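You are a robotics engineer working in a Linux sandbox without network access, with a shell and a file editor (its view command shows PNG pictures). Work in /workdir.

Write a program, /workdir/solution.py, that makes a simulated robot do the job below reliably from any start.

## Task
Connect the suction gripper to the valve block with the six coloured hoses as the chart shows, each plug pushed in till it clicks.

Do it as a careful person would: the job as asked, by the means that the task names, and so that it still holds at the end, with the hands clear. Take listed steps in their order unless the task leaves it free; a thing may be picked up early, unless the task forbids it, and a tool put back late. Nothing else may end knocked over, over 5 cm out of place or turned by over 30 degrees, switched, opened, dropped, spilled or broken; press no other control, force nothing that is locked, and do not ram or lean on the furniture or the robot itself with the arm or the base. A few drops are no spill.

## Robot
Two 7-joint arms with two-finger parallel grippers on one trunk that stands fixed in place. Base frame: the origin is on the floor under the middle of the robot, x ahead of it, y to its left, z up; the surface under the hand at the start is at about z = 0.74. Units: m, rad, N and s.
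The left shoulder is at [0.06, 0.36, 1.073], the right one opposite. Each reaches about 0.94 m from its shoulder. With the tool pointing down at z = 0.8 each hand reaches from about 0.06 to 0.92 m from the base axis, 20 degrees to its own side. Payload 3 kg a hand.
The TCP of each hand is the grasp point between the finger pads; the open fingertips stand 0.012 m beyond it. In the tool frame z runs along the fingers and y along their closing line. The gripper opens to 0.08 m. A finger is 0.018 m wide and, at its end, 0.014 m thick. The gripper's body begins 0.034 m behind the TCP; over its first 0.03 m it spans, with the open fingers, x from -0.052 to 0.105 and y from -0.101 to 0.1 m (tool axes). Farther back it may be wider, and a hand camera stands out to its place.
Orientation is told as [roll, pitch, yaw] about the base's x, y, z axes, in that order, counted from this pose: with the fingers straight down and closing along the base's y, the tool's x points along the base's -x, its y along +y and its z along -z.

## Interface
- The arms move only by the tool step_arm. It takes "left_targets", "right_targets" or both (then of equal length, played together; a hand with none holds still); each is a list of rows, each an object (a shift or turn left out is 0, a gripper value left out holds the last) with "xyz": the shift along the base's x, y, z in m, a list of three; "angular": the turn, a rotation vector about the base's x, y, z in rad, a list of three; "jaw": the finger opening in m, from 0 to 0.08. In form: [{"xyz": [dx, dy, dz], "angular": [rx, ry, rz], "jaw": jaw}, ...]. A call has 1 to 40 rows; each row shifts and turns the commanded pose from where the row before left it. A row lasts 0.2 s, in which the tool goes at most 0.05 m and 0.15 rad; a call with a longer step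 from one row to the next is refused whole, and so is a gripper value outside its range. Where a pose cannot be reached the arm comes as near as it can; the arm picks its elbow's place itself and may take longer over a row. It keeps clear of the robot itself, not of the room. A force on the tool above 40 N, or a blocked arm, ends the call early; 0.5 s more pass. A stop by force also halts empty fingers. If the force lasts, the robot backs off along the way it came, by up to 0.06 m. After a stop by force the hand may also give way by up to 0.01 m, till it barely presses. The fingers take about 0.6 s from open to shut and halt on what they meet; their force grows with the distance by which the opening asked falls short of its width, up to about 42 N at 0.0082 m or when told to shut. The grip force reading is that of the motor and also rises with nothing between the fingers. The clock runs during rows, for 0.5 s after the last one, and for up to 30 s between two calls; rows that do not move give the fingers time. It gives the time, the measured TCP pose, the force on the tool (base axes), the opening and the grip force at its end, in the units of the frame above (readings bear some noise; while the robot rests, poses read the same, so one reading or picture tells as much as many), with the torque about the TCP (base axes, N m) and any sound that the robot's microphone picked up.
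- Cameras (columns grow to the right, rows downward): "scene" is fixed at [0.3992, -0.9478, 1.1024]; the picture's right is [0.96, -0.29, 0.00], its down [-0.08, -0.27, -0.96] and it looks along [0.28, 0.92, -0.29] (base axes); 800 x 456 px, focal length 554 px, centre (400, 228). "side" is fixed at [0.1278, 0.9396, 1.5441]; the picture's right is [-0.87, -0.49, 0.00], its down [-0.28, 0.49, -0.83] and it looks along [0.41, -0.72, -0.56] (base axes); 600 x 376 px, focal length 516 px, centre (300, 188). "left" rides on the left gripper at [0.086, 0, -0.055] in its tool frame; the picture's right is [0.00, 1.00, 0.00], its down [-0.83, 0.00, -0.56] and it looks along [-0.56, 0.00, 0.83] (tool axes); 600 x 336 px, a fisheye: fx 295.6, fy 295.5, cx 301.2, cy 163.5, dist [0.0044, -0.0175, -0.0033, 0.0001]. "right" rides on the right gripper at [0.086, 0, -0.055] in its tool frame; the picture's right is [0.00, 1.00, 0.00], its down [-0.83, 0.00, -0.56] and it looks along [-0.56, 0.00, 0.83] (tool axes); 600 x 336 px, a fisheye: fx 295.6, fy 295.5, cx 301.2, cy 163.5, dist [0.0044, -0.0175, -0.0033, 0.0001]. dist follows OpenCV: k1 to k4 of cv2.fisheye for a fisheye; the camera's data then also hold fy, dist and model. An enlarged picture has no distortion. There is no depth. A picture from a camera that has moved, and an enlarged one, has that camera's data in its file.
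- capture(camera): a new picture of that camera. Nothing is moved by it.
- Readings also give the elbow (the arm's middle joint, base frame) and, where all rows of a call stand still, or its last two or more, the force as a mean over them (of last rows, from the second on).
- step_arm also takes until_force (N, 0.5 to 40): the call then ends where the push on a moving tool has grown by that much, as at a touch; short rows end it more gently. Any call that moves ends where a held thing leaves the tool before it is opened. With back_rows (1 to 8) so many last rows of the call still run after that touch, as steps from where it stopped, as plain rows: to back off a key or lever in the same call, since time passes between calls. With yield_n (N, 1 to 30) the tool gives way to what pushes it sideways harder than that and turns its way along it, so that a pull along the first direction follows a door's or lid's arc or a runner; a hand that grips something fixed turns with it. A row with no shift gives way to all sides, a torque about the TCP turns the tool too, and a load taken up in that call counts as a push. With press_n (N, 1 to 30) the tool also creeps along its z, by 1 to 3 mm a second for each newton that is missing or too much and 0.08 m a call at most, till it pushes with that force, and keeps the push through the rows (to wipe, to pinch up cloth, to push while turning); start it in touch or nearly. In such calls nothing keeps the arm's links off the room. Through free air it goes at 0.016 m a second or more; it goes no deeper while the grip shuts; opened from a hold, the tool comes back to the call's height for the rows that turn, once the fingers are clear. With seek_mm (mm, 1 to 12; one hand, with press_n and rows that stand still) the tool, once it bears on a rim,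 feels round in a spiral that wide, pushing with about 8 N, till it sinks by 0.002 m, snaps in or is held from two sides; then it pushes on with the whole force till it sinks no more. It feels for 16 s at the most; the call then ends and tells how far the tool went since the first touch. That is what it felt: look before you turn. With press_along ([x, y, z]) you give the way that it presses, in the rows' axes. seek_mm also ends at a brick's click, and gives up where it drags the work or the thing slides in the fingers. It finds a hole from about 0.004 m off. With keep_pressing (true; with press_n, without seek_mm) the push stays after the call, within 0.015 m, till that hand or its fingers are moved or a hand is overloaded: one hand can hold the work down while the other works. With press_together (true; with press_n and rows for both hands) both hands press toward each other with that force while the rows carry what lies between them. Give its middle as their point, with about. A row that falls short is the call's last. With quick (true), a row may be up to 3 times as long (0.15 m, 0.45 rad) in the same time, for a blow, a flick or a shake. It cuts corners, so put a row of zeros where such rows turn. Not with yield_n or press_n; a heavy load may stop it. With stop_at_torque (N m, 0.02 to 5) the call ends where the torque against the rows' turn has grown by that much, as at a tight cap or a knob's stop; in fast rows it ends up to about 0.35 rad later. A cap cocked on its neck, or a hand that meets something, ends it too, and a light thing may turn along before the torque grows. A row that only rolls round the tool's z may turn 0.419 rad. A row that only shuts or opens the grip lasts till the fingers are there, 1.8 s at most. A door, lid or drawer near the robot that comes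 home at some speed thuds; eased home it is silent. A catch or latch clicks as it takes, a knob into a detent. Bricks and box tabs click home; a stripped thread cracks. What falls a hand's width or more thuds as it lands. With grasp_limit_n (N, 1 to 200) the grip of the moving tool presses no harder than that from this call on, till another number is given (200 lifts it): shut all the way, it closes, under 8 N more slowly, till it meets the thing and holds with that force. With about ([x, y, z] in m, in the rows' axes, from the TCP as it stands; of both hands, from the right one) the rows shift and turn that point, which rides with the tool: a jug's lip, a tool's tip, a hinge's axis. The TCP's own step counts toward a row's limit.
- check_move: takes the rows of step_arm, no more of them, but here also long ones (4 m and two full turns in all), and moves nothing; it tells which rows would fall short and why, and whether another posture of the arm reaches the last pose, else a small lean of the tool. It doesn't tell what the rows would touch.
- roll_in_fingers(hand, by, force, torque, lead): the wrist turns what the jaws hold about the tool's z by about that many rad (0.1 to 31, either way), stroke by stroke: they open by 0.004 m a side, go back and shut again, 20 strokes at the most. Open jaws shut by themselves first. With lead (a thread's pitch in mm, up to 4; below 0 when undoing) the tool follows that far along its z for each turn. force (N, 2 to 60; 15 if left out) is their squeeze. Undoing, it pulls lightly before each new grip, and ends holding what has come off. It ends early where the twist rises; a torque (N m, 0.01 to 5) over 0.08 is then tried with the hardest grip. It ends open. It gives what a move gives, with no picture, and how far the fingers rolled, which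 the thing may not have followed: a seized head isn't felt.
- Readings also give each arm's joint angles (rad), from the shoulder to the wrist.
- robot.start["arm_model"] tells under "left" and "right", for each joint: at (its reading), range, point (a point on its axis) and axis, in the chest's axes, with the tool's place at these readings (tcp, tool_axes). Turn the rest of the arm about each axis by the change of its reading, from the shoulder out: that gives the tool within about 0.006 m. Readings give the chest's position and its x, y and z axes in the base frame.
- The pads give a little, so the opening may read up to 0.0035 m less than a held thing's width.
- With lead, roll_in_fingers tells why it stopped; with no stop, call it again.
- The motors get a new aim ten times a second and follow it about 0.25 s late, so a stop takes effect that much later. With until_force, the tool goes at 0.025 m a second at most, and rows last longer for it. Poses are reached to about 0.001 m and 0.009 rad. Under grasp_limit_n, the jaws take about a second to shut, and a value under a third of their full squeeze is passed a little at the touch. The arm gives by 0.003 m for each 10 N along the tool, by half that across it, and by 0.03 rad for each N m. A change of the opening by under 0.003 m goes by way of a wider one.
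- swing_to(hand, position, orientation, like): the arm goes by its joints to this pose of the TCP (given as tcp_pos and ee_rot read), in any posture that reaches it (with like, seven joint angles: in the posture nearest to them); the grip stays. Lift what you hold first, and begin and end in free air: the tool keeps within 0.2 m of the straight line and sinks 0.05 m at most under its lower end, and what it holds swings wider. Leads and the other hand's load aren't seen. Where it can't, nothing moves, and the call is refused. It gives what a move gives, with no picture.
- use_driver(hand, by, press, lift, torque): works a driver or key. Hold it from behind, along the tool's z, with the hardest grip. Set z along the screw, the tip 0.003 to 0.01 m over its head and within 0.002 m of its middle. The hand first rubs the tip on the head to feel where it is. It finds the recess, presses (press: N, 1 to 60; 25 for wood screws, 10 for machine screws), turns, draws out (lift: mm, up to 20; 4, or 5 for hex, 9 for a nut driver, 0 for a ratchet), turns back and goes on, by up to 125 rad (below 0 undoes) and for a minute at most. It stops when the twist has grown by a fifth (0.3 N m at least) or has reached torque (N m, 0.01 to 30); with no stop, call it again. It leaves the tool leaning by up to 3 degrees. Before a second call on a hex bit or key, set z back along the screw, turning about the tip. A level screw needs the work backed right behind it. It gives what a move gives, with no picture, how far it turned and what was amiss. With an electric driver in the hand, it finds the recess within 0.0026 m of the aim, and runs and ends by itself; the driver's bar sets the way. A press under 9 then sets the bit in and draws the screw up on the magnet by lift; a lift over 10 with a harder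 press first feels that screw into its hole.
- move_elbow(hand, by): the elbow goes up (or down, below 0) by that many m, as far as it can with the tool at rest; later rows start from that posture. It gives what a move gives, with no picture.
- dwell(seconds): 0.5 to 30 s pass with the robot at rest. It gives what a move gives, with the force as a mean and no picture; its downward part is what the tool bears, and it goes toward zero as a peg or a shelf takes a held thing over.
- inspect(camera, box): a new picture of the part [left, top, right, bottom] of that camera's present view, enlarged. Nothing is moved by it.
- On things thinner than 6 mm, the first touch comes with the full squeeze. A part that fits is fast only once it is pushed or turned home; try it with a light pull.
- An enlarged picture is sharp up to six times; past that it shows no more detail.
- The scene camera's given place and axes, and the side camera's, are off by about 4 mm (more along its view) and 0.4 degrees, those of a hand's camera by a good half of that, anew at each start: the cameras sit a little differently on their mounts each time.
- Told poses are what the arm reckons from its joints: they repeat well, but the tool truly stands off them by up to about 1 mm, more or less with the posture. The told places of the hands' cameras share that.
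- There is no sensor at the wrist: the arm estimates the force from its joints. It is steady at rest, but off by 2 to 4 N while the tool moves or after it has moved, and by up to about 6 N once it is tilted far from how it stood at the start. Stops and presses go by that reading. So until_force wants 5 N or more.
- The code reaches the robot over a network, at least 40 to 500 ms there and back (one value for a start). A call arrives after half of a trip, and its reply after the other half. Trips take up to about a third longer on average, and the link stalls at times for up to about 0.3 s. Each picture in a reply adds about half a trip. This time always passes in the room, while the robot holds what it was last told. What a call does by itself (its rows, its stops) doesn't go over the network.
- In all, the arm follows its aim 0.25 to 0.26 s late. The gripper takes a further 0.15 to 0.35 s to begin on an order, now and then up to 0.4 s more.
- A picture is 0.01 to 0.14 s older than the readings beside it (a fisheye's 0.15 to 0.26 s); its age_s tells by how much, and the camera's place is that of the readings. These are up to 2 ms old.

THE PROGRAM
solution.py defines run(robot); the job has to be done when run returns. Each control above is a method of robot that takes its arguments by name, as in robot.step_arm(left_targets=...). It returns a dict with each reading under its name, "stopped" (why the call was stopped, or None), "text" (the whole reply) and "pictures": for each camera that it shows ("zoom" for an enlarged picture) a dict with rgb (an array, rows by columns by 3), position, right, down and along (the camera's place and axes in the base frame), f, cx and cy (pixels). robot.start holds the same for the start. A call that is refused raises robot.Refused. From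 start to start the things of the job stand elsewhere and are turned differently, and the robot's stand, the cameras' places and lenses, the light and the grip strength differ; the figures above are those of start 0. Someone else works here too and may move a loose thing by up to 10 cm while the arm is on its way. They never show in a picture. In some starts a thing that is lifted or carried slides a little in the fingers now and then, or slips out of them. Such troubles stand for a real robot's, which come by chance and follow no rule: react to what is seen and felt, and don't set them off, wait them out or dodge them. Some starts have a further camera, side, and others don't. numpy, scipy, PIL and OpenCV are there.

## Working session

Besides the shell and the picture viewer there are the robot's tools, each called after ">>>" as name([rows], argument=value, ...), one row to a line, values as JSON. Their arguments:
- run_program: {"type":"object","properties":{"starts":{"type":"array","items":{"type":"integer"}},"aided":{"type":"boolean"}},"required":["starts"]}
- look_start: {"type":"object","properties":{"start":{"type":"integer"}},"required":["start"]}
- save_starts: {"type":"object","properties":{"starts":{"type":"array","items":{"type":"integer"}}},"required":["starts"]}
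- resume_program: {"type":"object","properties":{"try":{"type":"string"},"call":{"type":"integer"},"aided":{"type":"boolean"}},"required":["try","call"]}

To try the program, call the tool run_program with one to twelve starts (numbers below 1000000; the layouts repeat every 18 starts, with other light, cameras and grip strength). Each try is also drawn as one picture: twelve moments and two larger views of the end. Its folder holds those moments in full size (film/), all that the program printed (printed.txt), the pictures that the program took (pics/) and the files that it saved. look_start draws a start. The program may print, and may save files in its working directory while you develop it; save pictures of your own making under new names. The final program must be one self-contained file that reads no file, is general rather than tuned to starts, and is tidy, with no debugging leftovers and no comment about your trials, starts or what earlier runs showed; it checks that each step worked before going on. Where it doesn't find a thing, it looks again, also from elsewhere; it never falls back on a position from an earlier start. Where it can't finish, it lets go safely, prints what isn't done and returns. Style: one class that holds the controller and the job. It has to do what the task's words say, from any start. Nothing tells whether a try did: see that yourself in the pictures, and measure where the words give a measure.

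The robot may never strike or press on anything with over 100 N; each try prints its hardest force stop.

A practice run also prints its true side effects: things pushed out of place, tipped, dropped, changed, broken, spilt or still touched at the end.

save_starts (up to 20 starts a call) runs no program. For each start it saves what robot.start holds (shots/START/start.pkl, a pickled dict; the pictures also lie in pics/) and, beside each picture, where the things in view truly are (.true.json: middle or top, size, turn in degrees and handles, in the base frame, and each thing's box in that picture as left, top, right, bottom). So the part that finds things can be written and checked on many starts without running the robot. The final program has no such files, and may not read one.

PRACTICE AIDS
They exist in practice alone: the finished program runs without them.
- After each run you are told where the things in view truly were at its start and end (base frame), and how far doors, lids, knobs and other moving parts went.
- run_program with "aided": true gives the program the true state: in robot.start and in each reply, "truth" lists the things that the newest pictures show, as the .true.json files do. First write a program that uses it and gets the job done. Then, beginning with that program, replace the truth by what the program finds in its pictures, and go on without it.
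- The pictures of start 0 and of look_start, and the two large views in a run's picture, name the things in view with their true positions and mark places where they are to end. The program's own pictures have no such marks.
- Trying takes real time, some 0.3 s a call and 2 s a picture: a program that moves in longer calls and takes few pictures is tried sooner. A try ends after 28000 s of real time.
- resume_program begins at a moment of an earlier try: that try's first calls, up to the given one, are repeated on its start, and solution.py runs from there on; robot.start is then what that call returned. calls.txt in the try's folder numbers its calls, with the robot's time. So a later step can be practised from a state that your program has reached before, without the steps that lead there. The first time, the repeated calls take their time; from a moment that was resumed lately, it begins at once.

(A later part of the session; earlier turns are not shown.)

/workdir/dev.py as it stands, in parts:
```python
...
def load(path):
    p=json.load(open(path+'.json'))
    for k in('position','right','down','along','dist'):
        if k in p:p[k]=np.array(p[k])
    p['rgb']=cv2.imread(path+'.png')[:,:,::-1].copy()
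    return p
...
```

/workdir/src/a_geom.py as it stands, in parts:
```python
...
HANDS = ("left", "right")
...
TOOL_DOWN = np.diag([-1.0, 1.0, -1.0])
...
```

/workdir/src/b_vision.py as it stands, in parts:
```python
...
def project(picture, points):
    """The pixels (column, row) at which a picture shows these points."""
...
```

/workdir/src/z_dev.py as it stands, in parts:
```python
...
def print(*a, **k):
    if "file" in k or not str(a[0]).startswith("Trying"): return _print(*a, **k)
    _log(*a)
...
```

```bash
cd /workdir && cat src/b_vision.py
```

```text
# ---------------------------------------------------------------------------- pictures

def camera_axes(picture):
    return np.array([picture["right"], picture["down"], picture["along"]])


def lens_scale(picture, angle):
    """The distance from a fisheye picture's centre, in focal lengths, of a ray at this angle."""
    return angle * np.polyval([*picture["dist"][::-1], 1.0], np.minimum(angle, 1.3) ** 2)


def project(picture, points):
    """The pixels (column, row) at which a picture shows these points."""
    local = (points - picture["position"]) @ camera_axes(picture).T
    if picture.get("model") == "fisheye":
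        radius = np.hypot(local[..., 0], local[..., 1]) + 1e-9
        scale = lens_scale(picture, np.arctan2(radius, local[..., 2])) / radius
    else:
        scale = 1 / np.maximum(local[..., 2], 1e-3)
    focal = [picture["f"], picture.get("fy", picture["f"])]
    return (local[..., :2] * scale[..., None] * focal + [picture["cx"], picture["cy"]]).astype(np.float32)


def pixel_ray(picture, pixel):
    """The ray through a pixel of a fisheye picture, in the camera's axes."""
    offset = (np.asarray(pixel) - [picture["cx"], picture["cy"]]) / [picture["f"], picture["fy"]]
    angles = np.linspace(0, 1.2, 400)
    angle = np.interp(np.linalg.norm(offset), lens_scale(picture, angles), angles)
    return np.array([*(np.sin(angle) * offset / np.linalg.norm(offset)), np.cos(angle)])


def sample(image, pixels):
    return ndimage.map_coordinates(image, [pixels[..., 1], pixels[..., 0]], order=1)


def blur(image, sigma):
    return cv2.GaussianBlur(image.astype(np.float32), (0, 0), sigma)


def disc(radius):
    return cv2.getStructuringElement(cv2.MORPH_ELLIPSE, (2 * int(round(radius)) + 1,) * 2)


def ramp(value, zero, one):
    return np.clip((value - zero) / (one - zero), 0, 1).astype(np.float32)


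def balanced(picture):
    """The picture with the colour of its bright ground, table or paper, taken as white."""
    rgb = picture["rgb"].astype(np.float32)
    pixels = rgb[::3, ::3].reshape(-1, 3)
    level = pixels.min(1)
    low, high = np.percentile(level, [65, 95])
    return rgb / np.maximum(np.median(pixels[(level >= low) & (level <= high)], 0), 1.0)


def colour_layers(image, light=1.0):
    """How much each pixel of a balanced image looks like each hose colour, and like brass."""
    hue, saturation, value = cv2.split(cv2.cvtColor(np.maximum(image, 0), cv2.COLOR_RGB2HSV))
    chroma = saturation * value / light
    vivid = ramp(chroma, 0.12, 0.24) * ramp(saturation, 0.22, 0.42)

    def near(middle, width):
        return ramp(np.abs((hue - middle + 180) % 360 - 180), width + 2.5, width - 2.5)

    widths = {"red": 10.5, "orange": 9.5, "yellow": 7.5, "green": 35.0, "blue": 30.0}
    layers = {colour: vivid * near(HUES[colour], widths[colour]) for colour in HUES}
    layers["black"] = ramp(value / light, 0.62, 0.45) * ramp(chroma, 0.2, 0.12)
    layers["brass"] = ramp(chroma, 0.08, 0.2) * ramp(saturation, 0.18, 0.35) * near(42.0, 11.0)
    return layers


def camera_error(pictures):
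    """How far a hand camera truly sits from its told place, in its own axes.

    The open finger pads are the only things that stay dark in all of its pictures."""
    brightest = blur(np.max([balanced(picture).mean(2) for picture in pictures], 0), 1.0)
    picture, rays, areas = pictures[0], [], []
    for sign in (-1, 1):
        pad = PAD_MIDDLE + [sign * PAD_SPACING / 2, 0, 0]
        column, row = project(picture, picture["position"] + pad @ camera_axes(picture)).astype(int)
        left, top = column - 45, row - 50
        window = brightest[top:row + 50, left:column + 45]
        dark = (window < np.percentile(window, 10) + 0.2).astype(np.uint8)
        count, _, stats, middles = cv2.connectedComponentsWithStats(
            cv2.morphologyEx(dark, cv2.MORPH_OPEN, disc(2)))
        if count < 2:
            return np.zeros(3)
        largest = 1 + np.argmax(stats[1:, cv2.CC_STAT_AREA])
        areas.append(stats[largest, cv2.CC_STAT_AREA])
        rays.append(pixel_ray(picture, middles[largest] + [left, top]))
    error = PAD_MIDDLE - (rays[0] + rays[1]) / 2 * PAD_SPACING / (rays[1][0] - rays[0][0])
    return error if max(areas) < 1.2 * min(areas) and np.abs(error).max() < 0.01 else np.zeros(3)


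# ---------------------------------------------------------------------------- ports and chart

def ring_points(places, yaw, radius):
    turn = np.linspace(0, 2 * np.pi, 14, endpoint=False)[:, None]
    return places[..., None, :] + radius * (np.cos(turn) * ahead(yaw + np.pi / 2) + np.sin(turn) * UP)


def ring_scores(picture, brass, places, yaw):
    """How well the picture shows a port's brass ring at each of these places."""
    inner, ring, outer = (sample(brass, project(picture, ring_points(places, yaw, radius))).mean(-1)
                          for radius in (0.002, RING_RADIUS, 0.0135))
    return ring - 0.5 * inner - outer


def brass_of(picture):
    return blur(colour_layers(balanced(picture))["brass"], 0.7)


def spot_ports(picture, x_span, y_span):
    """The likeliest row of ports in an area."""
    step = 0.002
    xs, ys = np.arange(*x_span, step), np.arange(y_span[0] - 0.11, y_span[1] + 0.11, step)
    grid = np.stack(np.broadcast_arrays(xs[:, None], ys, TABLE + PORT_HEIGHT), -1)
    rings = np.maximum(ring_scores(picture, brass_of(picture), grid, 0.0), 0) ** 0.7
    yaws = np.arange(-0.3, 0.31, 0.03)
    totals = np.array([sum(np.roll(rings, -offset, (0, 1))
                           for offset in np.round(port_places([0, 0, yaw])[:, :2] / step).astype(int)) for yaw in yaws])
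    k, i, j = np.unravel_index(totals.argmax(), totals.shape)
    return np.array([xs[i], ys[j], yaws[k]])


def fit_ports(picture, row):
    """The row of ports that best fits a close picture, and the score of its faintest ring."""
    brass = brass_of(picture)

    def scores(row):
        return ring_scores(picture, brass, port_places(row), row[2])

    guesses = row + lattice((-0.01, 0.01), (-0.008, 0.008), (0.0, 0.0), step=0.002)
    row = max(guesses, key=lambda row: scores(row).mean())
    row, _ = polish(lambda row: scores(row).mean(), row, np.array([0.001, 0.001, 0.01]))
    return row, scores(row).min()


def port_colours(picture, row, out):
    """How much of each colour a picture shows so far out from each port of a row."""
    layers = colour_layers(balanced(picture))
    spots = lattice((-out - 0.002, -out + 0.002), (-0.002, 0.002), (0.006, 0.006), step=0.002) @ level_axes(row[2])
    pixels = project(picture, port_places(row)[:, None] + spots)
    return {colour: sample(layers[colour], pixels).mean(1) for colour in COLOURS}


def block_shade(picture, row):
    """The brightness of a block's face between its ports."""
    ports = port_places(row)
    return float(np.median(sample(balanced(picture).mean(2), project(picture, (ports[1:] + ports[:-1]) / 2))))


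BAR_HEIGHTS = LOWEST_BAR + BAR_PITCH * np.arange(5, -1, -1)


def find_chart(picture, x_span, y_span):
    """The chart's place [x, y, yaw], the colours of its bars from the top down, and how sure they are."""
    layers = colour_layers(balanced(picture))
    layers = [blur(layers[colour], 1.0) for colour in COLOURS]
    painted = np.max(layers, 0)
    along = np.array([-0.108, -0.085, -0.06, 0.06, 0.085, 0.108])
    rim = BAR_WIDTH / 2 - 0.003
    bars = [a.ravel() for a in np.broadcast_arrays(along, BAR_HEIGHTS[:, None] + rim * np.array([1, -1] * 3))]
    gaps = [a.ravel() for a in np.broadcast_arrays(along[::5], np.r_[BAR_HEIGHTS + BAR_PITCH / 2, 0.045][:, None])]
    ends = [a.ravel() for a in np.broadcast_arrays((BAR_LENGTH / 2 + 0.007) * np.array([-1, 1]), BAR_HEIGHTS[:, None])]

    def matches(chart):
        pixels = project(picture, chart_points(chart, *bars))
        return np.stack([sample(layer, pixels).reshape(*pixels.shape[:-2], 6, 6).mean(-1) for layer in layers], -1)

    def score(chart):
        match = matches(chart)
        blank = sum(sample(painted, project(picture, chart_points(chart, *part))).mean(-1) for part in (gaps, ends))
        return match.max(-1).mean(-1) + match.max(-2).mean(-1) - 0.6 * blank

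    guesses = lattice(x_span, np.array(y_span) / 3, (-0.05, 0.05), step=0.007) * [1, 3, 14]
    starts = guesses[np.argsort(-score(guesses))[:4]]
    chart, _ = max((polish(score, start, np.array([0.004, 0.01, 0.04])) for start in starts), key=lambda fit: fit[1])
    match = matches(chart)
    rows, columns = linear_sum_assignment(-match)
    return chart, [COLOURS[k] for k in columns], np.sort(match[rows, columns])[1]


def letter_shapes():
    """The capitals A to F, 36 px high."""
    def arc(x, y, rx, ry, first, last):
        return [(x + rx * np.cos(a), y + ry * np.sin(a)) for a in np.radians(np.linspace(first, last, 12))]

    strokes = {
        "A": [[(-13, 15), (0, -15), (13, 15)], [(-9, 6), (9, 6)]],
        "B": [[(-11, 15), (-11, -15), *arc(2, -8, 8, 7, -90, 90), (-11, -1), *arc(3, 7, 9, 8, -90, 90), (-11, 15)]],
        "C": [arc(1, 0, 13, 15, 35, 325)],
        "D": [[(-11, 15), (-11, -15), *arc(-1, 0, 13, 15, -90, 90), (-11, 15)]],
        "E": [[(11, -15), (-10, -15), (-10, 15), (11, 15)], [(-10, 0), (9, 0)]],
        "F": [[(11, -15), (-9, -15), (-9, 15)], [(-9, 1), (10, 1)]]}
    shapes = []
    for letter in LETTERS:
        ink = np.zeros((46, 46), np.uint8)
        cv2.polylines(ink, [np.int32(np.round(line)) + 23 for line in strokes[letter]], False, 1, 5)
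        shapes.append(blur(ink, 2.0))
    return shapes


def read_letters(picture, chart):
    """The number of the letter beside each bar, and by how much this reading beats the next best."""
    grey = balanced(picture).mean(2)
    across, up = np.meshgrid(np.arange(-56, 57) * 0.00061, np.arange(38, -35, -1) * 0.00061)
    match = np.zeros((6, 6))
    for k, height in enumerate(BAR_HEIGHTS):
        points = chart_points(chart, LETTER_COLUMN + across.ravel(), height + up.ravel())
        cell = blur(-sample(grey, project(picture, points)).reshape(across.shape), 1.0)
        match[k] = [cv2.matchTemplate(cell, shape, cv2.TM_CCOEFF_NORMED).max() for shape in letter_shapes()]
    orders = np.array(list(itertools.permutations(range(6))))
    totals = match[np.arange(6), orders].sum(1)
    best, second = np.argsort(-totals)[:2]
    legible = np.sort(match[np.arange(6), orders[best]])[1] > 0.55
    return list(orders[best]), (totals[best] - totals[second]) * legible


# ---------------------------------------------------------------------------- hoses

def hidden_pixels(picture, outlines):
    """The pixels that lie outside the lens or behind one of the convex things outlined by points."""
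    hidden = np.ones(picture["rgb"].shape[:2], np.uint8)
    cv2.circle(hidden, (int(picture["cx"]), int(picture["cy"])), int(picture["f"]), 0, -1)
    for points in outlines:
        points = (points[:, None] + np.linspace(0, 1, 5)[:, None, None, None] * (points - points[:, None])
                  ).reshape(-1, 3) if len(points) <= 8 else points
        offsets = points - picture["position"]
        points = points[offsets @ picture["along"] > 0.3 * np.linalg.norm(offsets, axis=1)]
        if len(points) > 2:
            cv2.fillConvexPoly(hidden, cv2.convexHull(np.int32(project(picture, points))), 1)
    hidden[[0, -1]] = hidden[:, [0, -1]] = 1
    return cv2.dilate(hidden, disc(2))


def table_outline(bright, step):
    """The part of a map that is table: the hull of its largest bright patch."""
    patches = cv2.morphologyEx(cv2.morphologyEx(bright.astype(np.uint8), cv2.MORPH_CLOSE, disc(0.005 / step)),
                               cv2.MORPH_OPEN, disc(0.008 / step))
    table = np.zeros_like(patches)
    outlines, _ = cv2.findContours(patches, cv2.RETR_EXTERNAL, cv2.CHAIN_APPROX_SIMPLE)
    if outlines:
        cv2.fillConvexPoly(table, cv2.convexHull(max(outlines, key=cv2.contourArea)), 1)
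    return table > 0


def bulky_things(layers, step):
    """The plugs in a map, each with the raised bit of hose behind it."""
    brass = layers["brass"] * (1 - layers["yellow"]) * (1 - layers["orange"])
    bulky = np.zeros_like(brass)
    for colour in COLOURS:
        bodies = (blur(layers[colour], 0.004 / step) > 0.68).astype(np.uint8)
        near = cv2.distanceTransform(1 - bodies, cv2.DIST_L2, 3) * step < 0.026
        bulky = np.maximum(bulky, near * np.maximum(layers[colour], brass))
    return bulky


def top_view(pictures, x_span, y_span, step, outlines, height=TABLE + PLUG_RADIUS):
    """A map of a level plane, each part taken from the nearest camera that sees it."""
    xs, ys = np.arange(*x_span, step), np.arange(*y_span, step)
    grid = np.stack(np.broadcast_arrays(xs[:, None], ys, height), -1)
    image, nearest = np.ones(grid.shape, np.float32), np.full(grid.shape[:2], np.inf)
    for picture in pictures:
        pixels = project(picture, grid)
        hidden = cv2.remap(hidden_pixels(picture, outlines + picture["hands"]), pixels, None, cv2.INTER_NEAREST,
                           borderValue=1)
        distance = np.where(hidden, np.inf, np.linalg.norm(grid - picture["position"], axis=-1))
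        closer = distance < nearest
        image[closer] = cv2.remap(balanced(picture), pixels, None, cv2.INTER_CUBIC)[closer]
        nearest = np.minimum(nearest, distance)
    seen = np.isfinite(nearest)
    square = np.ones((int(0.033 / step) | 1,) * 2, np.uint8)
    ground = cv2.morphologyEx(blur(image.min(2), 0.002 / step) * seen, cv2.MORPH_CLOSE, square)
    layers = colour_layers(image, np.maximum(blur(ground, 0.004 / step), 0.5))
    table = table_outline(seen & (image.max(2) > 0.55), step)
    bright = ramp(image.max(2), 0.5, 0.7)
    for name, layer in layers.items():
        layer *= np.where(table, 1.0, 0.0 if name == "black" else bright)
    return Record(origin=np.array([xs[0], ys[0]]), step=step, image=image, seen=seen, table=table, layers=layers,
                  inland=ndimage.distance_transform_edt(table) * step, things=np.max(list(layers.values()), 0),
                  bulky=bulky_things(layers, step))


def look_up(view, layer, places):
    """The values of one of a map's layers at these places."""
    return sample(layer, ((places - view.origin) / view.step)[..., ::-1])


def local_points(middles, headings, offsets):
    """Points at offsets (ahead, to the left) from each middle."""
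    headings = np.asarray(headings)[..., None]
    return (np.asarray(middles)[..., None, :] + offsets[:, :1] * unit(headings)
            + offsets[:, 1:] * unit(headings + np.pi / 2))


def both_sides(offsets):
    return np.vstack([offsets, offsets * [1, -1]])


# The looks of a plug: (offsets from its middle, weight of its colour there, weight of brass there).
PLUG_PATTERN = (
    (both_sides(lattice((-0.017, 0.002), (0.003, 0.0055), step=0.004)), 1.0, 0.0),
    (both_sides(lattice((-0.022, 0.006), (0.0095, 0.012), step=0.005)), -0.5, 0.0),
    (both_sides(lattice((-0.032, -0.027), (0.006, 0.006), step=0.003)), -0.15, 0.0),
    (both_sides(lattice((0.009, 0.012), (0.001, 0.005), step=0.004)), -0.2, 0.2),
    (lattice((0.015, 0.023), (-0.001, 0.001), step=0.003), -0.2, 0.25),
    (lattice((0.033, 0.045), (-0.004, 0.004), step=0.004), -0.3, -0.1),
    (lattice((-0.042, -0.022), (0.0, 0.0), step=0.004), 0.25, 0.0))


def find_plugs(view, colour):
    """The plugs of one colour in a map, the clearest first."""
    own, brass = (blur(view.layers[name], 0.001 / view.step) for name in (colour, "brass"))
    offsets = np.vstack([part for part, _, _ in PLUG_PATTERN])
    weights = np.vstack([np.tile([a, b], (len(part), 1)) / len(part) for part, a, b in PLUG_PATTERN])

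    def score(plug):
        places = local_points(plug[..., :2], plug[..., 2], offsets)
        return look_up(view, own, places) @ weights[:, 0] + look_up(view, brass, places) @ weights[:, 1]

    bulk = blur(own, 0.004 / view.step)
    peaks = np.argwhere((bulk > 0.5) & (bulk == cv2.dilate(bulk, np.ones((int(0.016 / view.step) | 1,) * 2))))
    trials = np.array([(*(shift * unit(heading)), heading) for heading in np.radians(np.arange(-180, 180, 10))
                       for shift in (0.0, 0.004, 0.008, 0.012, 0.016)])
    plugs = []
    for peak in sorted(peaks, key=lambda peak: -bulk[tuple(peak)])[:14]:
        guesses = trials + [*(view.origin + peak * view.step), 0]
        scores = score(guesses)
        if scores.max() > 0.55:
            plug, clarity = polish(score, guesses[scores.argmax()], np.array([0.002, 0.002, 0.08]))
            plugs.append(Record(middle=plug[:2], heading=wrap(plug[2]), clarity=clarity))
    kept = []
    for plug in sorted(plugs, key=lambda plug: -plug.clarity):
        if plug.clarity > 0.8 and all(np.linalg.norm(plug.middle - k.middle) > 0.035 for k in kept):
            kept.append(plug)
    return kept


TRACE_STEP = 0.006


def smooth(course):
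    padded = np.pad(course, ((4, 4), (0, 0)), "reflect", reflect_type="odd")
    return ndimage.gaussian_filter1d(padded, 1.2, axis=0)[4:-4]


def trace_hose(view, colour, start, heading, length):
    """Follows a hose from one of its ends, also under other hoses; gives points TRACE_STEP apart."""
    own = blur(view.layers[colour], 0.0018 / view.step)
    unknown = np.maximum(blur(view.things, 0.002 / view.step), ~view.seen)
    gain = 1.5 * own + 0.55 * np.minimum(1.5 * unknown, 1) * (1 - own)
    turns = np.radians([-22, -13, -6, 0, 6, 13, 22])
    paths, headings, totals = np.array([[start]]), np.array([heading]), np.zeros(1)
    for _ in range(int(length / TRACE_STEP)):
        parents = np.repeat(np.arange(len(paths)), len(turns))
        headings = (headings[:, None] + turns).ravel()
        places = paths[parents, -1] + TRACE_STEP * unit(headings)
        gains = look_up(view, gain, places)
        if paths.shape[1] > 8:
            gains[np.abs(paths[parents, :-6] - places[:, None]).max(2).min(1) < 0.008] = -0.3
        totals = totals[parents] + gains - 2.5 * np.tile(turns, len(paths)) ** 2
        order = np.argsort(-totals)
        cells = np.round(np.column_stack([places / 0.003, headings / 0.2]))[order] @ [1, 1e3, 1e6]
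        keep = order[np.sort(np.unique(cells, return_index=True)[1])[:120]]
        paths = np.concatenate([paths[parents[keep]], places[keep, None]], 1)
        headings, totals = headings[keep], totals[keep]
    return smooth(paths[0])


def support(view, colour, course):
    """The share of a course that shows the hose, of as much as is in sight."""
    own = look_up(view, cv2.dilate(view.layers[colour], disc(0.002 / view.step)), course)
    return own.sum() / (look_up(view, view.seen.astype(np.float32), course).sum() + 3)


def hose_end(view, colour, plug, length=HOSE_LENGTH):
    """A plug with the course of its hose."""
    course = trace_hose(view, colour, plug.middle - PLUG_HALF * unit(plug.heading), plug.heading + np.pi, length)
    return Record(colour=colour, plug=plug, course=course, slack=PLUG_HALF, place=plug.middle,
                  trust=plug.clarity + support(view, colour, course[:35]))


def far_end(colour, course):
    """The end that a hose with this course has, when its plug cannot be made out."""
    return Record(colour=colour, plug=None, course=course[::-1], slack=PLUG_HALF, place=course[-1], trust=0.0)


def find_ends(view, colour, taken=()):
    """The ends of one hose that a map shows, the clearest first, but for those at the taken places."""
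    ends = [hose_end(view, colour, plug) for plug in find_plugs(view, colour)[:4]
            if all(distance(plug.middle, place) > 0.06 for place in taken)]
    ends = sorted((end for end in ends if end.trust > 1.6), key=lambda end: -end.trust)
    first = [end for end in ends if end.plug.clarity > 1.1][:1]
    return first + [end for end in ends if first and end is not first[0]
                    and (end.plug.clarity > 1.2 or distance(end.place, first[0].course[-1]) < 0.07)][:1]


def stretch_near(view, colour, place, heading, slack):
    """The stretch of hose near a place where it heads for a plug that is slack away, or None."""
    offsets = lattice((-0.012, 0.012), (0.0, 0.0), step=0.004)
    shifts = lattice((0.024, 0.024), (-0.035, 0.035), step=0.001)
    starts = local_points(place, heading, shifts)
    turns = np.linspace(-0.6, 0.6, 9)[:, None]
    own = look_up(view, blur(view.layers[colour], 0.0012 / view.step), local_points(starts, heading + turns, offsets))
    scores = own.mean(-1) - 3 * np.abs(shifts[:, 1])
    turn, start = np.unravel_index(scores.argmax(), scores.shape)
    if scores.max() < 0.35:
        return None
    course = trace_hose(view, colour, starts[start], heading + turns[turn, 0] + np.pi, 0.06)
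    return Record(colour=colour, plug=None, course=course, slack=slack - 0.024, place=place, trust=0.0)


def lying_on(view, end):
    """The colours of the hoses that lie on top of this one."""
    course = ndimage.zoom(end.course, (4, 1), order=1)
    hidden = course[look_up(view, view.layers[end.colour], course) < 0.3]
    return {colour for colour in COLOURS if colour != end.colour
            and (look_up(view, view.layers[colour], hidden) > 0.7).any()}


def side_room(view, things, middles, headings, radius):
    """The free room to the left and to the right of a hose or plug, where the fingers would go."""
    across = np.arange(0.001 + 2.5 * view.step, 0.031, 0.001)
    rooms = []
    for side in (1, -1):
        offsets = np.stack(np.meshgrid(np.linspace(-0.011, 0.011, 12), side * (radius + across)), -1)
        found = look_up(view, things, local_points(middles, headings, offsets.reshape(-1, 2)))
        blocked = found.reshape(len(middles), len(across), -1).max(-1) > 0.55
        rooms.append(np.where(blocked, across, across[-1]).min(1))
    return np.transpose(rooms)
```

```bash
cd /workdir && ls runs/010_start2 | head -30; ls runs/010_start2/pics | head -40; ls runs/010_start2/film; grep -n "blocks\|fit_ports" runs/010_start2/log.txt | head; W=260 ./hl 010 9 30 80 -a
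```

```text
calls.txt
film
film.png
log.txt
m001_next.jpg
m002_close.jpg
m003_map.jpg
m004_close.jpg
m005_map.jpg
m006_close.jpg
m007_map.jpg
m008_close.jpg
m009_map.jpg
m010_close.jpg
m011_map.jpg
m012_close.jpg
m013_map.jpg
m014_close.jpg
m015_map.jpg
m016_close.jpg
m017_map.jpg
m018_close.jpg
m019_map.jpg
m020_map.jpg
m021_close.jpg
m022_map.jpg
m023_next.jpg
m024_close.jpg
m025_map.jpg
m026_close.jpg
000_left.json
000_left.png
000_right.json
000_right.png
000_scene.json
000_scene.png
000_side.json
000_side.png
002_left.json
002_left.png
003_right.json
003_right.png
006_left.json
006_left.png
007_right.json
007_right.png
009_left.json
009_left.png
010_right.json
010_right.png
013_right.json
013_right.png
014_zoom.json
014_zoom.png
016_left.json
016_left.png
017_right.json
017_right.png
020_right.json
020_right.png
028_left.json
028_left.png
029_right.json
029_right.png
032_right.json
032_right.png
041_left.json
041_left.png
042_right.json
042_right.png
00_0s.png
01_39s.png
02_82s.png
03_111s.png
04_169s.png
05_219s.png
06_318s.png
07_395s.png
08_547s.png
09_680s.png
10_897s.png
11_950s.png
5:   7.8 fit_ports (array([0.7751, 0.1544, 0.0001]), np.float32(0.8201404))
6:   7.8 fit_ports (array([ 0.7751, -0.2553,  0.0037]), np.float32(0.9865251))
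7:   7.8 blocks {'left': array([0.7751, 0.1544, 0.0001]), 'right': array([ 0.7751, -0.2553,  0.0037])} right {'left': array([0.0008, 0.001 , 0.0013]), 'right': array([0.0016, 0.0006, 0.0004])}
30 #19 l n=22 [.8122, .3096, 1.0358] [-.002, .103, -1.904] err [-1.8 0. .8] F [1.2, -.2, .1] w .08 J [.1 .7 0. 1.1 -.1 1.3 -1.8]
30 #19 r n=22 [.8123, -.4092, 1.0356] [.002, .096, 1.902] err [-1.7 1.2 .6] F [.8, .0, -2.0] w .08 J [-0. .7 -0. 1.1 -.1 1.3 -1.9]
30 ends red {'l': (([.546, .244]), 2.52), 'r': (([.539, -.377]), 2.43)}
30 ends orange {'l': (([.624, .278]), 2.43), 'r': (([.636, -.341]), 2.49)}
30 ends yellow {'l': (([.67 , .407]), 2.46), 'r': (([.691, -.219]), 2.33)}
30 ends green {'l': (([.584, .187]), 2.45), 'r': (([.586, -.434]), 2.29)}
30 ends blue {'l': (([.645, .184]), 2.51), 'r': (([.648, -.433]), 2.38)}
30 ends black {'l': (([.88 , .198]), 2.36), 'r': (([.849, -.42]), 2.45)}
30 NEXT black call 21 m001_next
30 take {'r': 'black plug [.847 -.434 .756 1.504 0. -.12] d=-.014 jaw=.026 c=1.79'}
40 #22 r n=13 [.8455, -.4338, .8166] [-.122, .002, 1.508] err [-1.9 .4 .7] F [.3, -1.3, -.8] w .0255 J [-.1 1. -0. 1.1 0. .8 -1.6]
40 close r black plug [.847 -.431 .756 1.483 0. -.12] d=-.014 jaw=.026 c=1.79 1.53 m002_close
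42 #24 r n=2 [.8454, -.4305, .7962] [-.124, .002, 1.485] err [-1.5 .7 .3] F [1.0, -.2, -.6] w .0255 J [-.1 1.1 -.1 1.1 .1 .8 -1.6]
43 #25 r n=3 [.8454, -.4306, .7764] [-.124, .002, 1.485] err [-1.5 .6 .5] F [1.3, -1.7, -.7] w .0255 J [-.1 1.1 -0. 1.1 .1 .8 -1.6]
44 #26 r n=2 [.847, -.4313, .7759] [-.115, .002, 1.485] err [.1 -.1 -0.] F [2.8, -.1, -.6] w .0255 J [-.1 1.1 -0. 1.1 .1 .8 -1.6]
47 #27 r n=12 {'until_force': 8} [.8475, -.4307, .7673] [-.119, -.013, 1.492] err [.6 .5 11.4] F [.8, -1.4, -.1] w .0255 J [-.1 1.2 -0. 1.1 .1 .8 -1.6]
[touch]
48 #28 r n=3 [.8471, -.431, .8269] [-.119, -.007, 1.483] err [-.4 -.3 -.4] F [-.5, -.4, -2.0] w .0255 J [-.1 1. -0. 1.1 0. .9 -1.6]
48 MISSED r None
54 #29 l n=24 [.4992, .1997, 1.035] [.001, .002, -.005] err [-.8 .1] F [.1, 1.3, -.1] w .08 J [.3 -.2 .1 2.4 0. 1. .3]
54 #29 r n=24 [.4991, -.3018, 1.0356] [-.002, .012, -.007] err [-.9 -1.4 .6] F [.3, -.7, -1.4] w .0797 J [.3 -.3 -.2 2.5 -.1 1. .2]
54 ends black {}
54 m003_map
56 #32 l n=4 [.4992, .1997, 1.035] [.001, .002, -.005] err [-.8 .1] F [.1, 1.0, -.4] w .08 J [.3 -.2 .1 2.4 0. 1. .3]
56 #32 r n=4 [.4995, -.3018, 1.0354] [-.002, .012, -.007] err [-.5 -1.4 .4] F [-.4, -1.1, -1.6] w .0797 J [.3 -.3 -.2 2.5 -.1 1. .2]
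60 #35 l n=12 [.623, .3695, 1.0351] [-.005, .202, -.005] err [-1. -.1 .1] F [.3, .9, .2] w .08 J [.1 .2 -.1 1.9 0. 1.3 -0.]
60 #35 r n=12 [.6236, -.4709, 1.0361] [.002, .209, -.005] err [-.4 -.5 1.1] F [.5, -.8, -2.1] w .0797 J [.1 .2 -.3 1.8 0. 1.3 -.2]
60 ends black {'l': (([.837, .17]), .0), 'r': (([.846, -.422]), 1.78)}
60 m004_map
60 take {'r': 'black plug [.845 -.415 .757 1.527 .2 -.12] d=.009 jaw=.026 c=1.84'}
68 #38 r n=23 [.8445, -.415, .8174] [-.115, -.187, 1.518] err [-.4 -.2 -0.] F [.4, -1.8, -1.5] w .0264 J [-.2 1. .1 1.1 .1 .9 -1.7]
68 close r black plug [.847 -.431 .756 1.487 0. -.12] d=-.014 jaw=.026 c=1.79 1.58 m005_close
70 #40 r n=3 [.8473, -.4309, .7965] [-.119, .011, 1.482] err [-.1 -.3 .6] F [-.2, -.2, -.3] w .0264 J [-.1 1.1 -0. 1.1 0. .8 -1.6]
71 #41 r n=3 [.8463, -.4316, .7764] [-.119, .01, 1.48] err [-1.1 -1. .5] F [.6, -.6, -1.0] w .0264 J [-0. 1.1 -.1 1.1 .1 .8 -1.6]
73 #42 r n=2 [.8479, -.4302, .7756] [-.117, .002, 1.482] err [.5 .4 -.3] F [.6, -1.9, .8] w .0264 J [-.1 1.1 -.1 1.1 .1 .8 -1.6]
75 #43 r n=12 {'until_force': 8} [.8482, -.4302, .7675] [-.12, -.007, 1.487] err [.8 .4 11.6] F [.2, -1.3, -.1] w .0264 J [-.1 1.2 -.1 1.1 .1 .8 -1.6]
[touch]
76 #44 r n=3 [.8477, -.4301, .827] [-.122, -.004, 1.485] err [-.5 .1 -.5] F [2.9, -2.1, -1.5] w .0264 J [-.1 1. -.1 1.1 .1 .9 -1.6]
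76 MISSED r None
```

View /workdir/runs/010_start2/film.png

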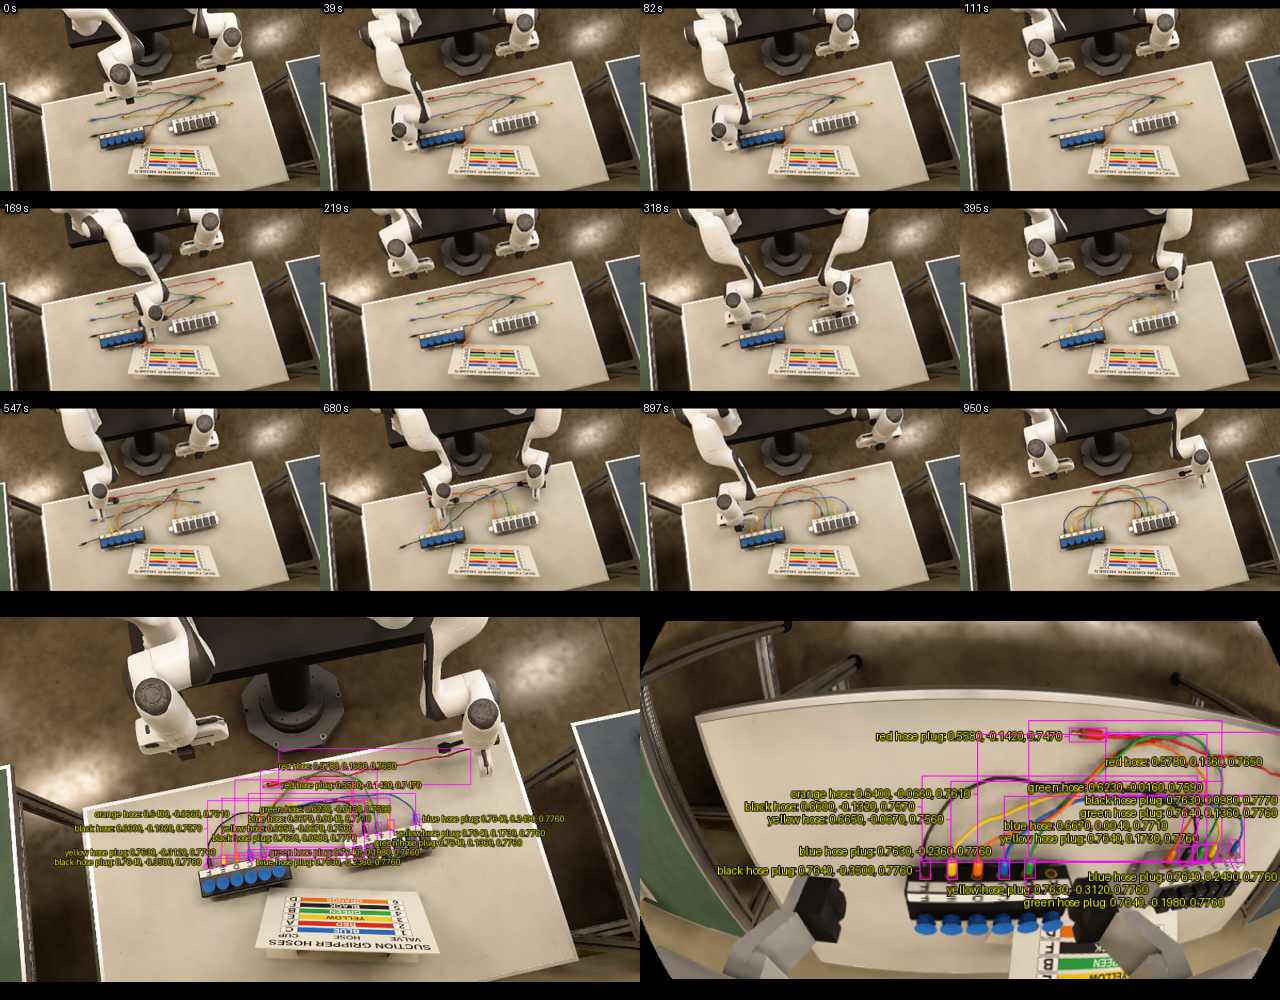

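```bash
cd /workdir && python -c "
from PIL import Image
a=Image.open('runs/010_start2/film/01_39s.png'); print(a.size)
W,H=a.size
b=Image.open('runs/010_start2/film/04_169s.png')
c=Image.open('runs/010_start2/pics/000_scene.png'); d=Image.open('runs/010_start2/pics/000_side.png')
o=Image.new('RGB',(1400,1000))
o.paste(a.crop((int(W*.15),int(H*.45),int(W*.5),int(H*.95))).resize((700,560),Image.LANCZOS),(0,0))
o.paste(b.crop((int(W*.3),int(H*.4),int(W*.65),int(H*.9))).resize((700,560),Image.LANCZOS),(700,0))
o.paste(c.resize((772,440)),(0,560)); o.paste(d,(780,560))
o.save('v/a.png')"
```

```text
(640, 400)
```

View /workdir/v/a.png

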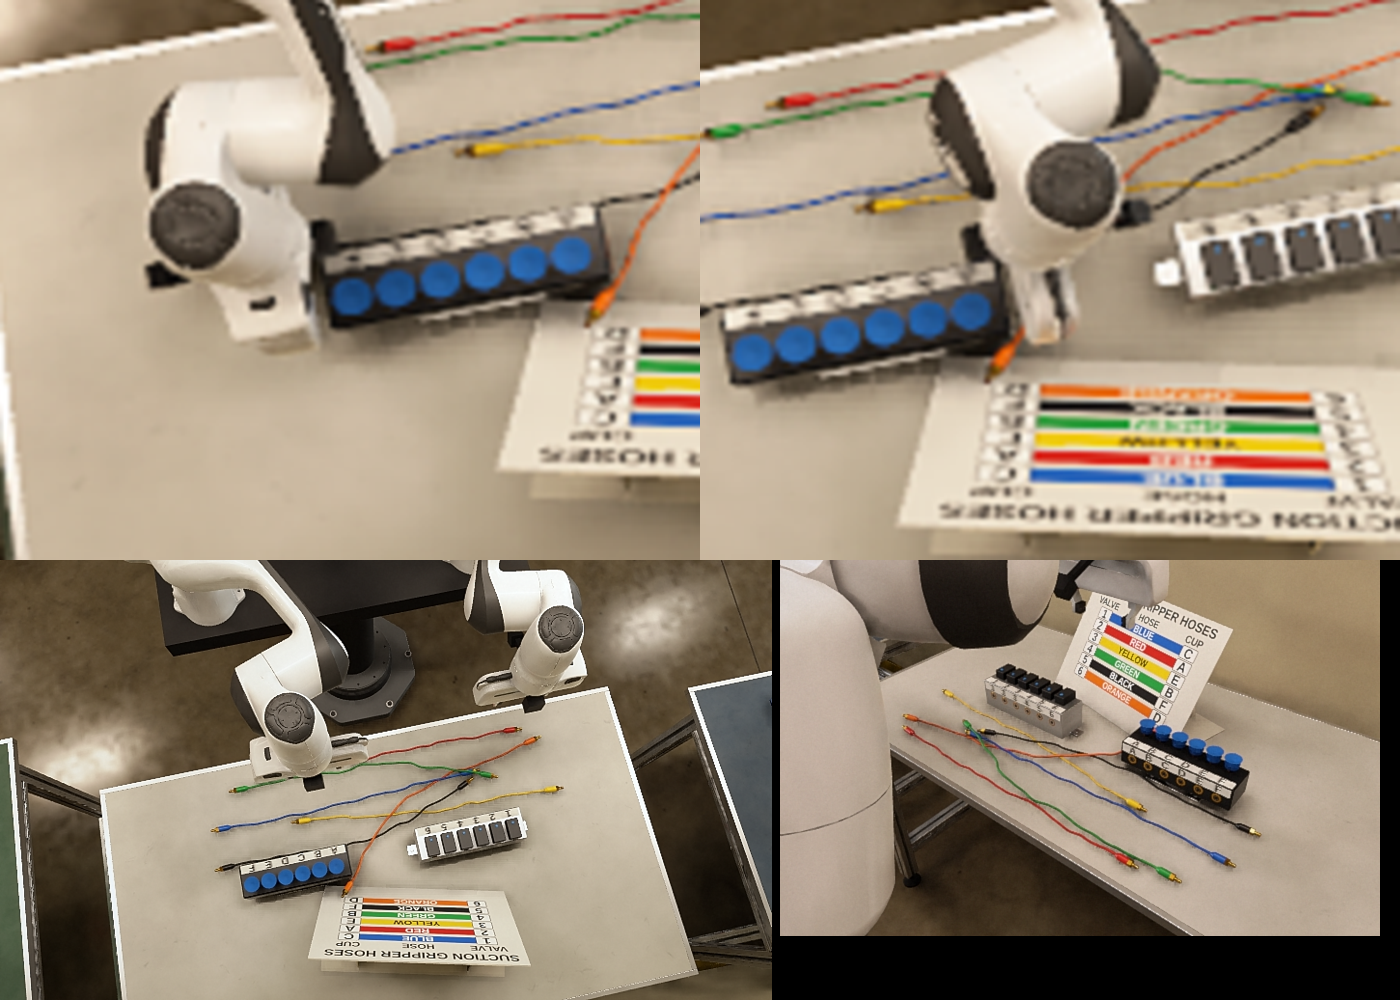

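```bash
cd /workdir && cat dev.py | head -50; cat > v/hand.py <<'E'
import sys,pickle,numpy as np,cv2
sys.path.insert(0,'/workdir')
exec(open('src/a_geom.py').read()); exec(open('src/b_vision.py').read())
tiles=[]
for s in range(36):
    st=pickle.load(open(f'shots/{s}/start.pkl','rb'))
    for cam in ('scene','side'):
        p=st['pictures'].get(cam)
        if p is None: continue
        for h in HANDS:
            t=Rotation.from_euler('xyz',st[h+'_ee_rot']).as_matrix()@TOOL_DOWN; o=np.array(st[h+'_tcp_pos'])
            c=o+t@[-0.02,0,-0.06]
            px=project(p,c); H,W=p['rgb'].shape[:2]
            d=np.linalg.norm(c-p['position']); r=int(p['f']*0.13/d)
            v=(c-p['position'])/d@t
            if r<px[0]<W-r and r*.7<px[1]<H-r*.7: tiles.append((s,cam,h,d,v,p,o,t,px,r))
for x in tiles: print(x[0],x[1],x[2],round(x[3],2),x[4].round(2),x[9])
E
python v/hand.py
```

```text
import json,cv2,numpy as np
def load(path):
    p=json.load(open(path+'.json'))
    for k in('position','right','down','along','dist'):
        if k in p:p[k]=np.array(p[k])
    p['rgb']=cv2.imread(path+'.png')[:,:,::-1].copy()
    return p
def axes(p):
    M=np.array([p['right'],p['down'],p['along']]); u,_,v=np.linalg.svd(M); return u@v
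def ray(p,uv):
    uv=np.asarray(uv,float)
    x=(uv[...,0]-p['cx'])/p['f']; y=(uv[...,1]-p['cy'])/p.get('fy',p['f'])
    if p.get('model')=='fisheye':
        r=np.hypot(x,y)+1e-12; t=r.copy(); k=p['dist']
        for _ in range(8): t=r/(1+k[0]*t**2+k[1]*t**4+k[2]*t**6+k[3]*t**8)
        d=np.stack([x/r*np.sin(t),y/r*np.sin(t),np.cos(t)],-1)
    else:
        d=np.stack([x,y,np.ones_like(x)],-1); d/=np.linalg.norm(d,axis=-1,keepdims=True)
    return d@axes(p)
def tri(*obs):
    A=np.zeros((3,3));b=np.zeros(3)
    for p,uv in obs:
        d=ray(p,uv);M=np.eye(3)-np.outer(d,d);A+=M;b+=M@p['position']
    X=np.linalg.solve(A,b)
    return X.round(4),[round(1e3*np.linalg.norm(np.cross(X-p['position'],ray(p,uv))),2) for p,uv in obs]
def hit(p,uv,ax,val):
    d=ray(p,uv);return (p['position']+d*(val-p['position'][ax])/d[ax]).round(4)
def proj(p,X):
    c=(np.asarray(X,float)-p['position'])@axes(p).T
    if p.get('model')=='fisheye':
        r=np.hypot(c[...,0],c[...,1])+1e-12; t=np.arctan2(r,c[...,2]); k=p['dist']
        s=t*(1+k[0]*t**2+k[1]*t**4+k[2]*t**6+k[3]*t**8)/r
    else: s=1/c[...,2]
    return np.stack([p['cx']+p['f']*c[...,0]*s,p['cy']+p.get('fy',p['f'])*c[...,1]*s],-1)
def top(p,z=0.747,x=(0.42,1.0),y=(-0.65,0.65),res=0.001):
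    xs=np.arange(x[1],x[0],-res);ys=np.arange(y[1],y[0],-res)
    G=np.stack(np.broadcast_arrays(xs[:,None],ys[None],z),-1)
    uv=proj(p,G).astype(np.float32)
    return cv2.remap(p['rgb'],uv[...,0],uv[...,1],cv2.INTER_CUBIC)
import glob
def truth(s):
    seen={}
    for f in glob.glob(f'/workdir/shots/{s}/pics/*.true.json'):
        for t in json.load(open(f))['things']: seen[(t['name'],tuple(t['centre']))]=t
    return list(seen.values())
def pics(run,cam): return [load(f[:-4]) for f in sorted(glob.glob(f'{run}/pics/*_{cam}.png'))]
0 side left 0.87 [-0.47 -0.78  0.42] 77
0 side right 1.25 [-0.33 -0.89  0.31] 53
1 side left 1.85 [-0.25  0.86  0.44] 36
1 side right 1.46 [-0.2   0.79  0.58] 46
2 scene left 1.18 [0.3  0.29 0.91] 68
2 scene right 1.06 [ 0.26 -0.07  0.96] 77
3 side left 1.97 [-0.18  0.93  0.32] 34
3 side right 1.49 [-0.29  0.84  0.45] 44
4 side left 0.67 [ 0.04 -0.34  0.94] 73
4 side right 0.92 [-0.01 -0.76  0.64] 53
5 side left 0.64 [-0.05 -0.9   0.43] 82
6 side left 0.64 [ 0.3  -0.34  0.89] 83
7 scene left 0.8 [-0.14  0.34  0.93] 101
7 scene right 0.77 [-0.09 -0.28  0.96] 105
7 side left 1.49 [-0.36  0.88  0.31] 45
7 side right 1.06 [-0.47  0.77  0.43] 63
8 side left 1.01 [-0.58 -0.2   0.79] 66
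8 side right 1.19 [-0.46 -0.6   0.66] 56
9 scene left 0.88 [0.22 0.33 0.92] 65
9 scene right 0.84 [ 0.15 -0.24  0.96] 68
9 side left 1.81 [-0.48  0.8   0.36] 37
9 side right 1.49 [-0.62  0.64  0.44] 45
10 scene left 1.22 [-0.13  0.99  0.01] 55
10 side left 1.86 [-0.11  0.91  0.41] 36
10 side right 1.46 [-0.09  0.84  0.53] 46
11 scene left 1.12 [-0.52  0.84  0.13] 72
11 side left 1.18 [-0.01  0.93  0.38] 41
11 side right 0.72 [0.07 0.86 0.5 ] 68
13 scene left 1.14 [-0.06  1.   -0.01] 60
13 side left 1.35 [-0.19  0.88  0.44] 47
13 side right 1.03 [-0.3   0.8   0.53] 62
14 scene left 0.91 [0.23 0.52 0.82] 69
14 scene right 0.77 [ 0.28 -0.09  0.96] 82
15 side right 0.7 [0.4  0.56 0.73] 70
16 side left 1.05 [0.19 0.77 0.6 ] 42
16 side right 0.73 [0.4  0.5  0.77] 60
17 scene left 1.07 [-0.46  0.89 -0.04] 75
17 side right 0.69 [0.33 0.61 0.72] 62
18 scene left 0.81 [0.2  0.42 0.89] 66
18 scene right 0.81 [ 0.25 -0.13  0.96] 67
18 side left 1.05 [-0.02  0.92  0.4 ] 42
18 side right 0.71 [0.02 0.74 0.67] 63
19 side left 0.63 [ 0.38 -0.45  0.81] 77
20 scene right 0.74 [ 0.35 -0.1   0.93] 109
20 side left 0.62 [-0.   -0.74  0.67] 97
21 side left 1.94 [-0.28  0.91  0.31] 34
21 side right 1.56 [-0.42  0.82  0.39] 43
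22 scene left 1.15 [-0.16  0.99 -0.02] 65
22 side left 1.42 [-0.03  0.91  0.41] 46
22 side right 1.08 [-0.07  0.87  0.5 ] 61
23 scene left 1.21 [0.31 0.31 0.9 ] 67
23 scene right 1.16 [ 0.26 -0.15  0.95] 70
23 side left 1.87 [-0.36  0.86  0.35] 35
23 side right 1.47 [-0.51  0.73  0.46] 45
24 scene right 0.71 [-0.21  0.15  0.97] 80
24 side left 0.92 [-0.39 -0.8   0.45] 72
24 side right 1.37 [-0.22 -0.92  0.32] 49
25 scene left 0.8 [-0.08  0.45  0.89] 101
25 scene right 0.79 [-0.08 -0.11  0.99] 102
25 side right 0.8 [0.18 0.73 0.66] 60
26 side left 1.43 [-0.29  0.84  0.46] 46
26 side right 1.02 [-0.45  0.62  0.64] 65
27 scene left 0.83 [-0.15  0.42  0.9 ] 92
27 scene right 0.77 [-0.09 -0.14  0.99] 99
27 side right 0.7 [-0.47  0.76  0.44] 84
28 side left 1.86 [-0.33  0.88  0.34] 36
28 side right 1.4 [-0.47  0.77  0.43] 47
29 scene left 0.73 [ 0.1  -0.06  0.99] 71
29 scene right 0.92 [-0.03 -0.58  0.82] 56
30 scene right 0.77 [-0.   -0.52  0.86] 99
30 side left 0.91 [-0.01 -0.59  0.8 ] 73
30 side right 1.25 [ 0.02 -0.84  0.55] 53
31 scene left 1.21 [0.08 1.   0.05] 53
31 side left 1.37 [-0.26  0.86  0.44] 48
31 side right 1.04 [-0.53  0.68  0.51] 64
32 scene right 0.71 [0.31 0.73 0.6 ] 82
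32 side left 0.91 [-0.1  -0.68  0.72] 73
32 side right 1.3 [-0.04 -0.86  0.51] 51
33 side left 1.73 [-0.4  -0.72  0.57] 38
33 side right 2.18 [-0.29 -0.83  0.47] 30
34 scene left 1.19 [-0.21  0.98  0.07] 60
34 side right 0.7 [0.14 0.66 0.74] 72
35 side left 1.8 [-0.3   0.84  0.44] 37
35 side right 1.44 [-0.49  0.69  0.53] 46
```

```bash
cd /workdir && cat >> v/hand.py <<'E'
sel=[(10,'scene','left'),(13,'scene','left'),(31,'scene','left'),(5,'side','left'),(29,'scene','left'),(25,'scene','right'),(7,'scene','right'),(20,'side','left')]
out=[]
for key in sel:
    s,cam,h,d,v,p,o,t,px,r=[x for x in tiles if x[:3]==key][0]
    # resample on a tool plane: xz for side views, xy (z=-0.06) for top views
    a=np.arange(-0.12,0.12,0.0006)
    if abs(v[1])>0.7: G=np.stack(np.broadcast_arrays(a[None],0.0,a[:,None]-0.07),-1); z0=-0.07
    else: G=np.stack(np.broadcast_arrays(a[None],a[:,None],-0.065),-1); z0=0
    uv=project(p,o+G@t.T); im=cv2.remap(p['rgb'],uv,None,cv2.INTER_CUBIC)
    for q in np.arange(-0.1,0.11,0.02):
        k=int((q+0.12)/0.0006); im[::6,k]=(255,0,0); cv2.putText(im,'%d'%round(q*1000),(k-10,10),0,.3,(255,0,0))
    for q in np.arange(-0.2,0.11,0.02):
        k=int((q-z0+0.12)/0.0006)
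        if 0<=k<400: im[k,::6]=(0,0,255); cv2.putText(im,'%d'%round(q*1000),(0,k),0,.3,(0,0,255))
    out.append(im[:400,:400])
cv2.imwrite('v/a.png',np.vstack([np.hstack(out[:4]),np.hstack(out[4:])])[:,:,::-1])
E
python v/hand.py >/dev/null
```

```text
(no output)
```

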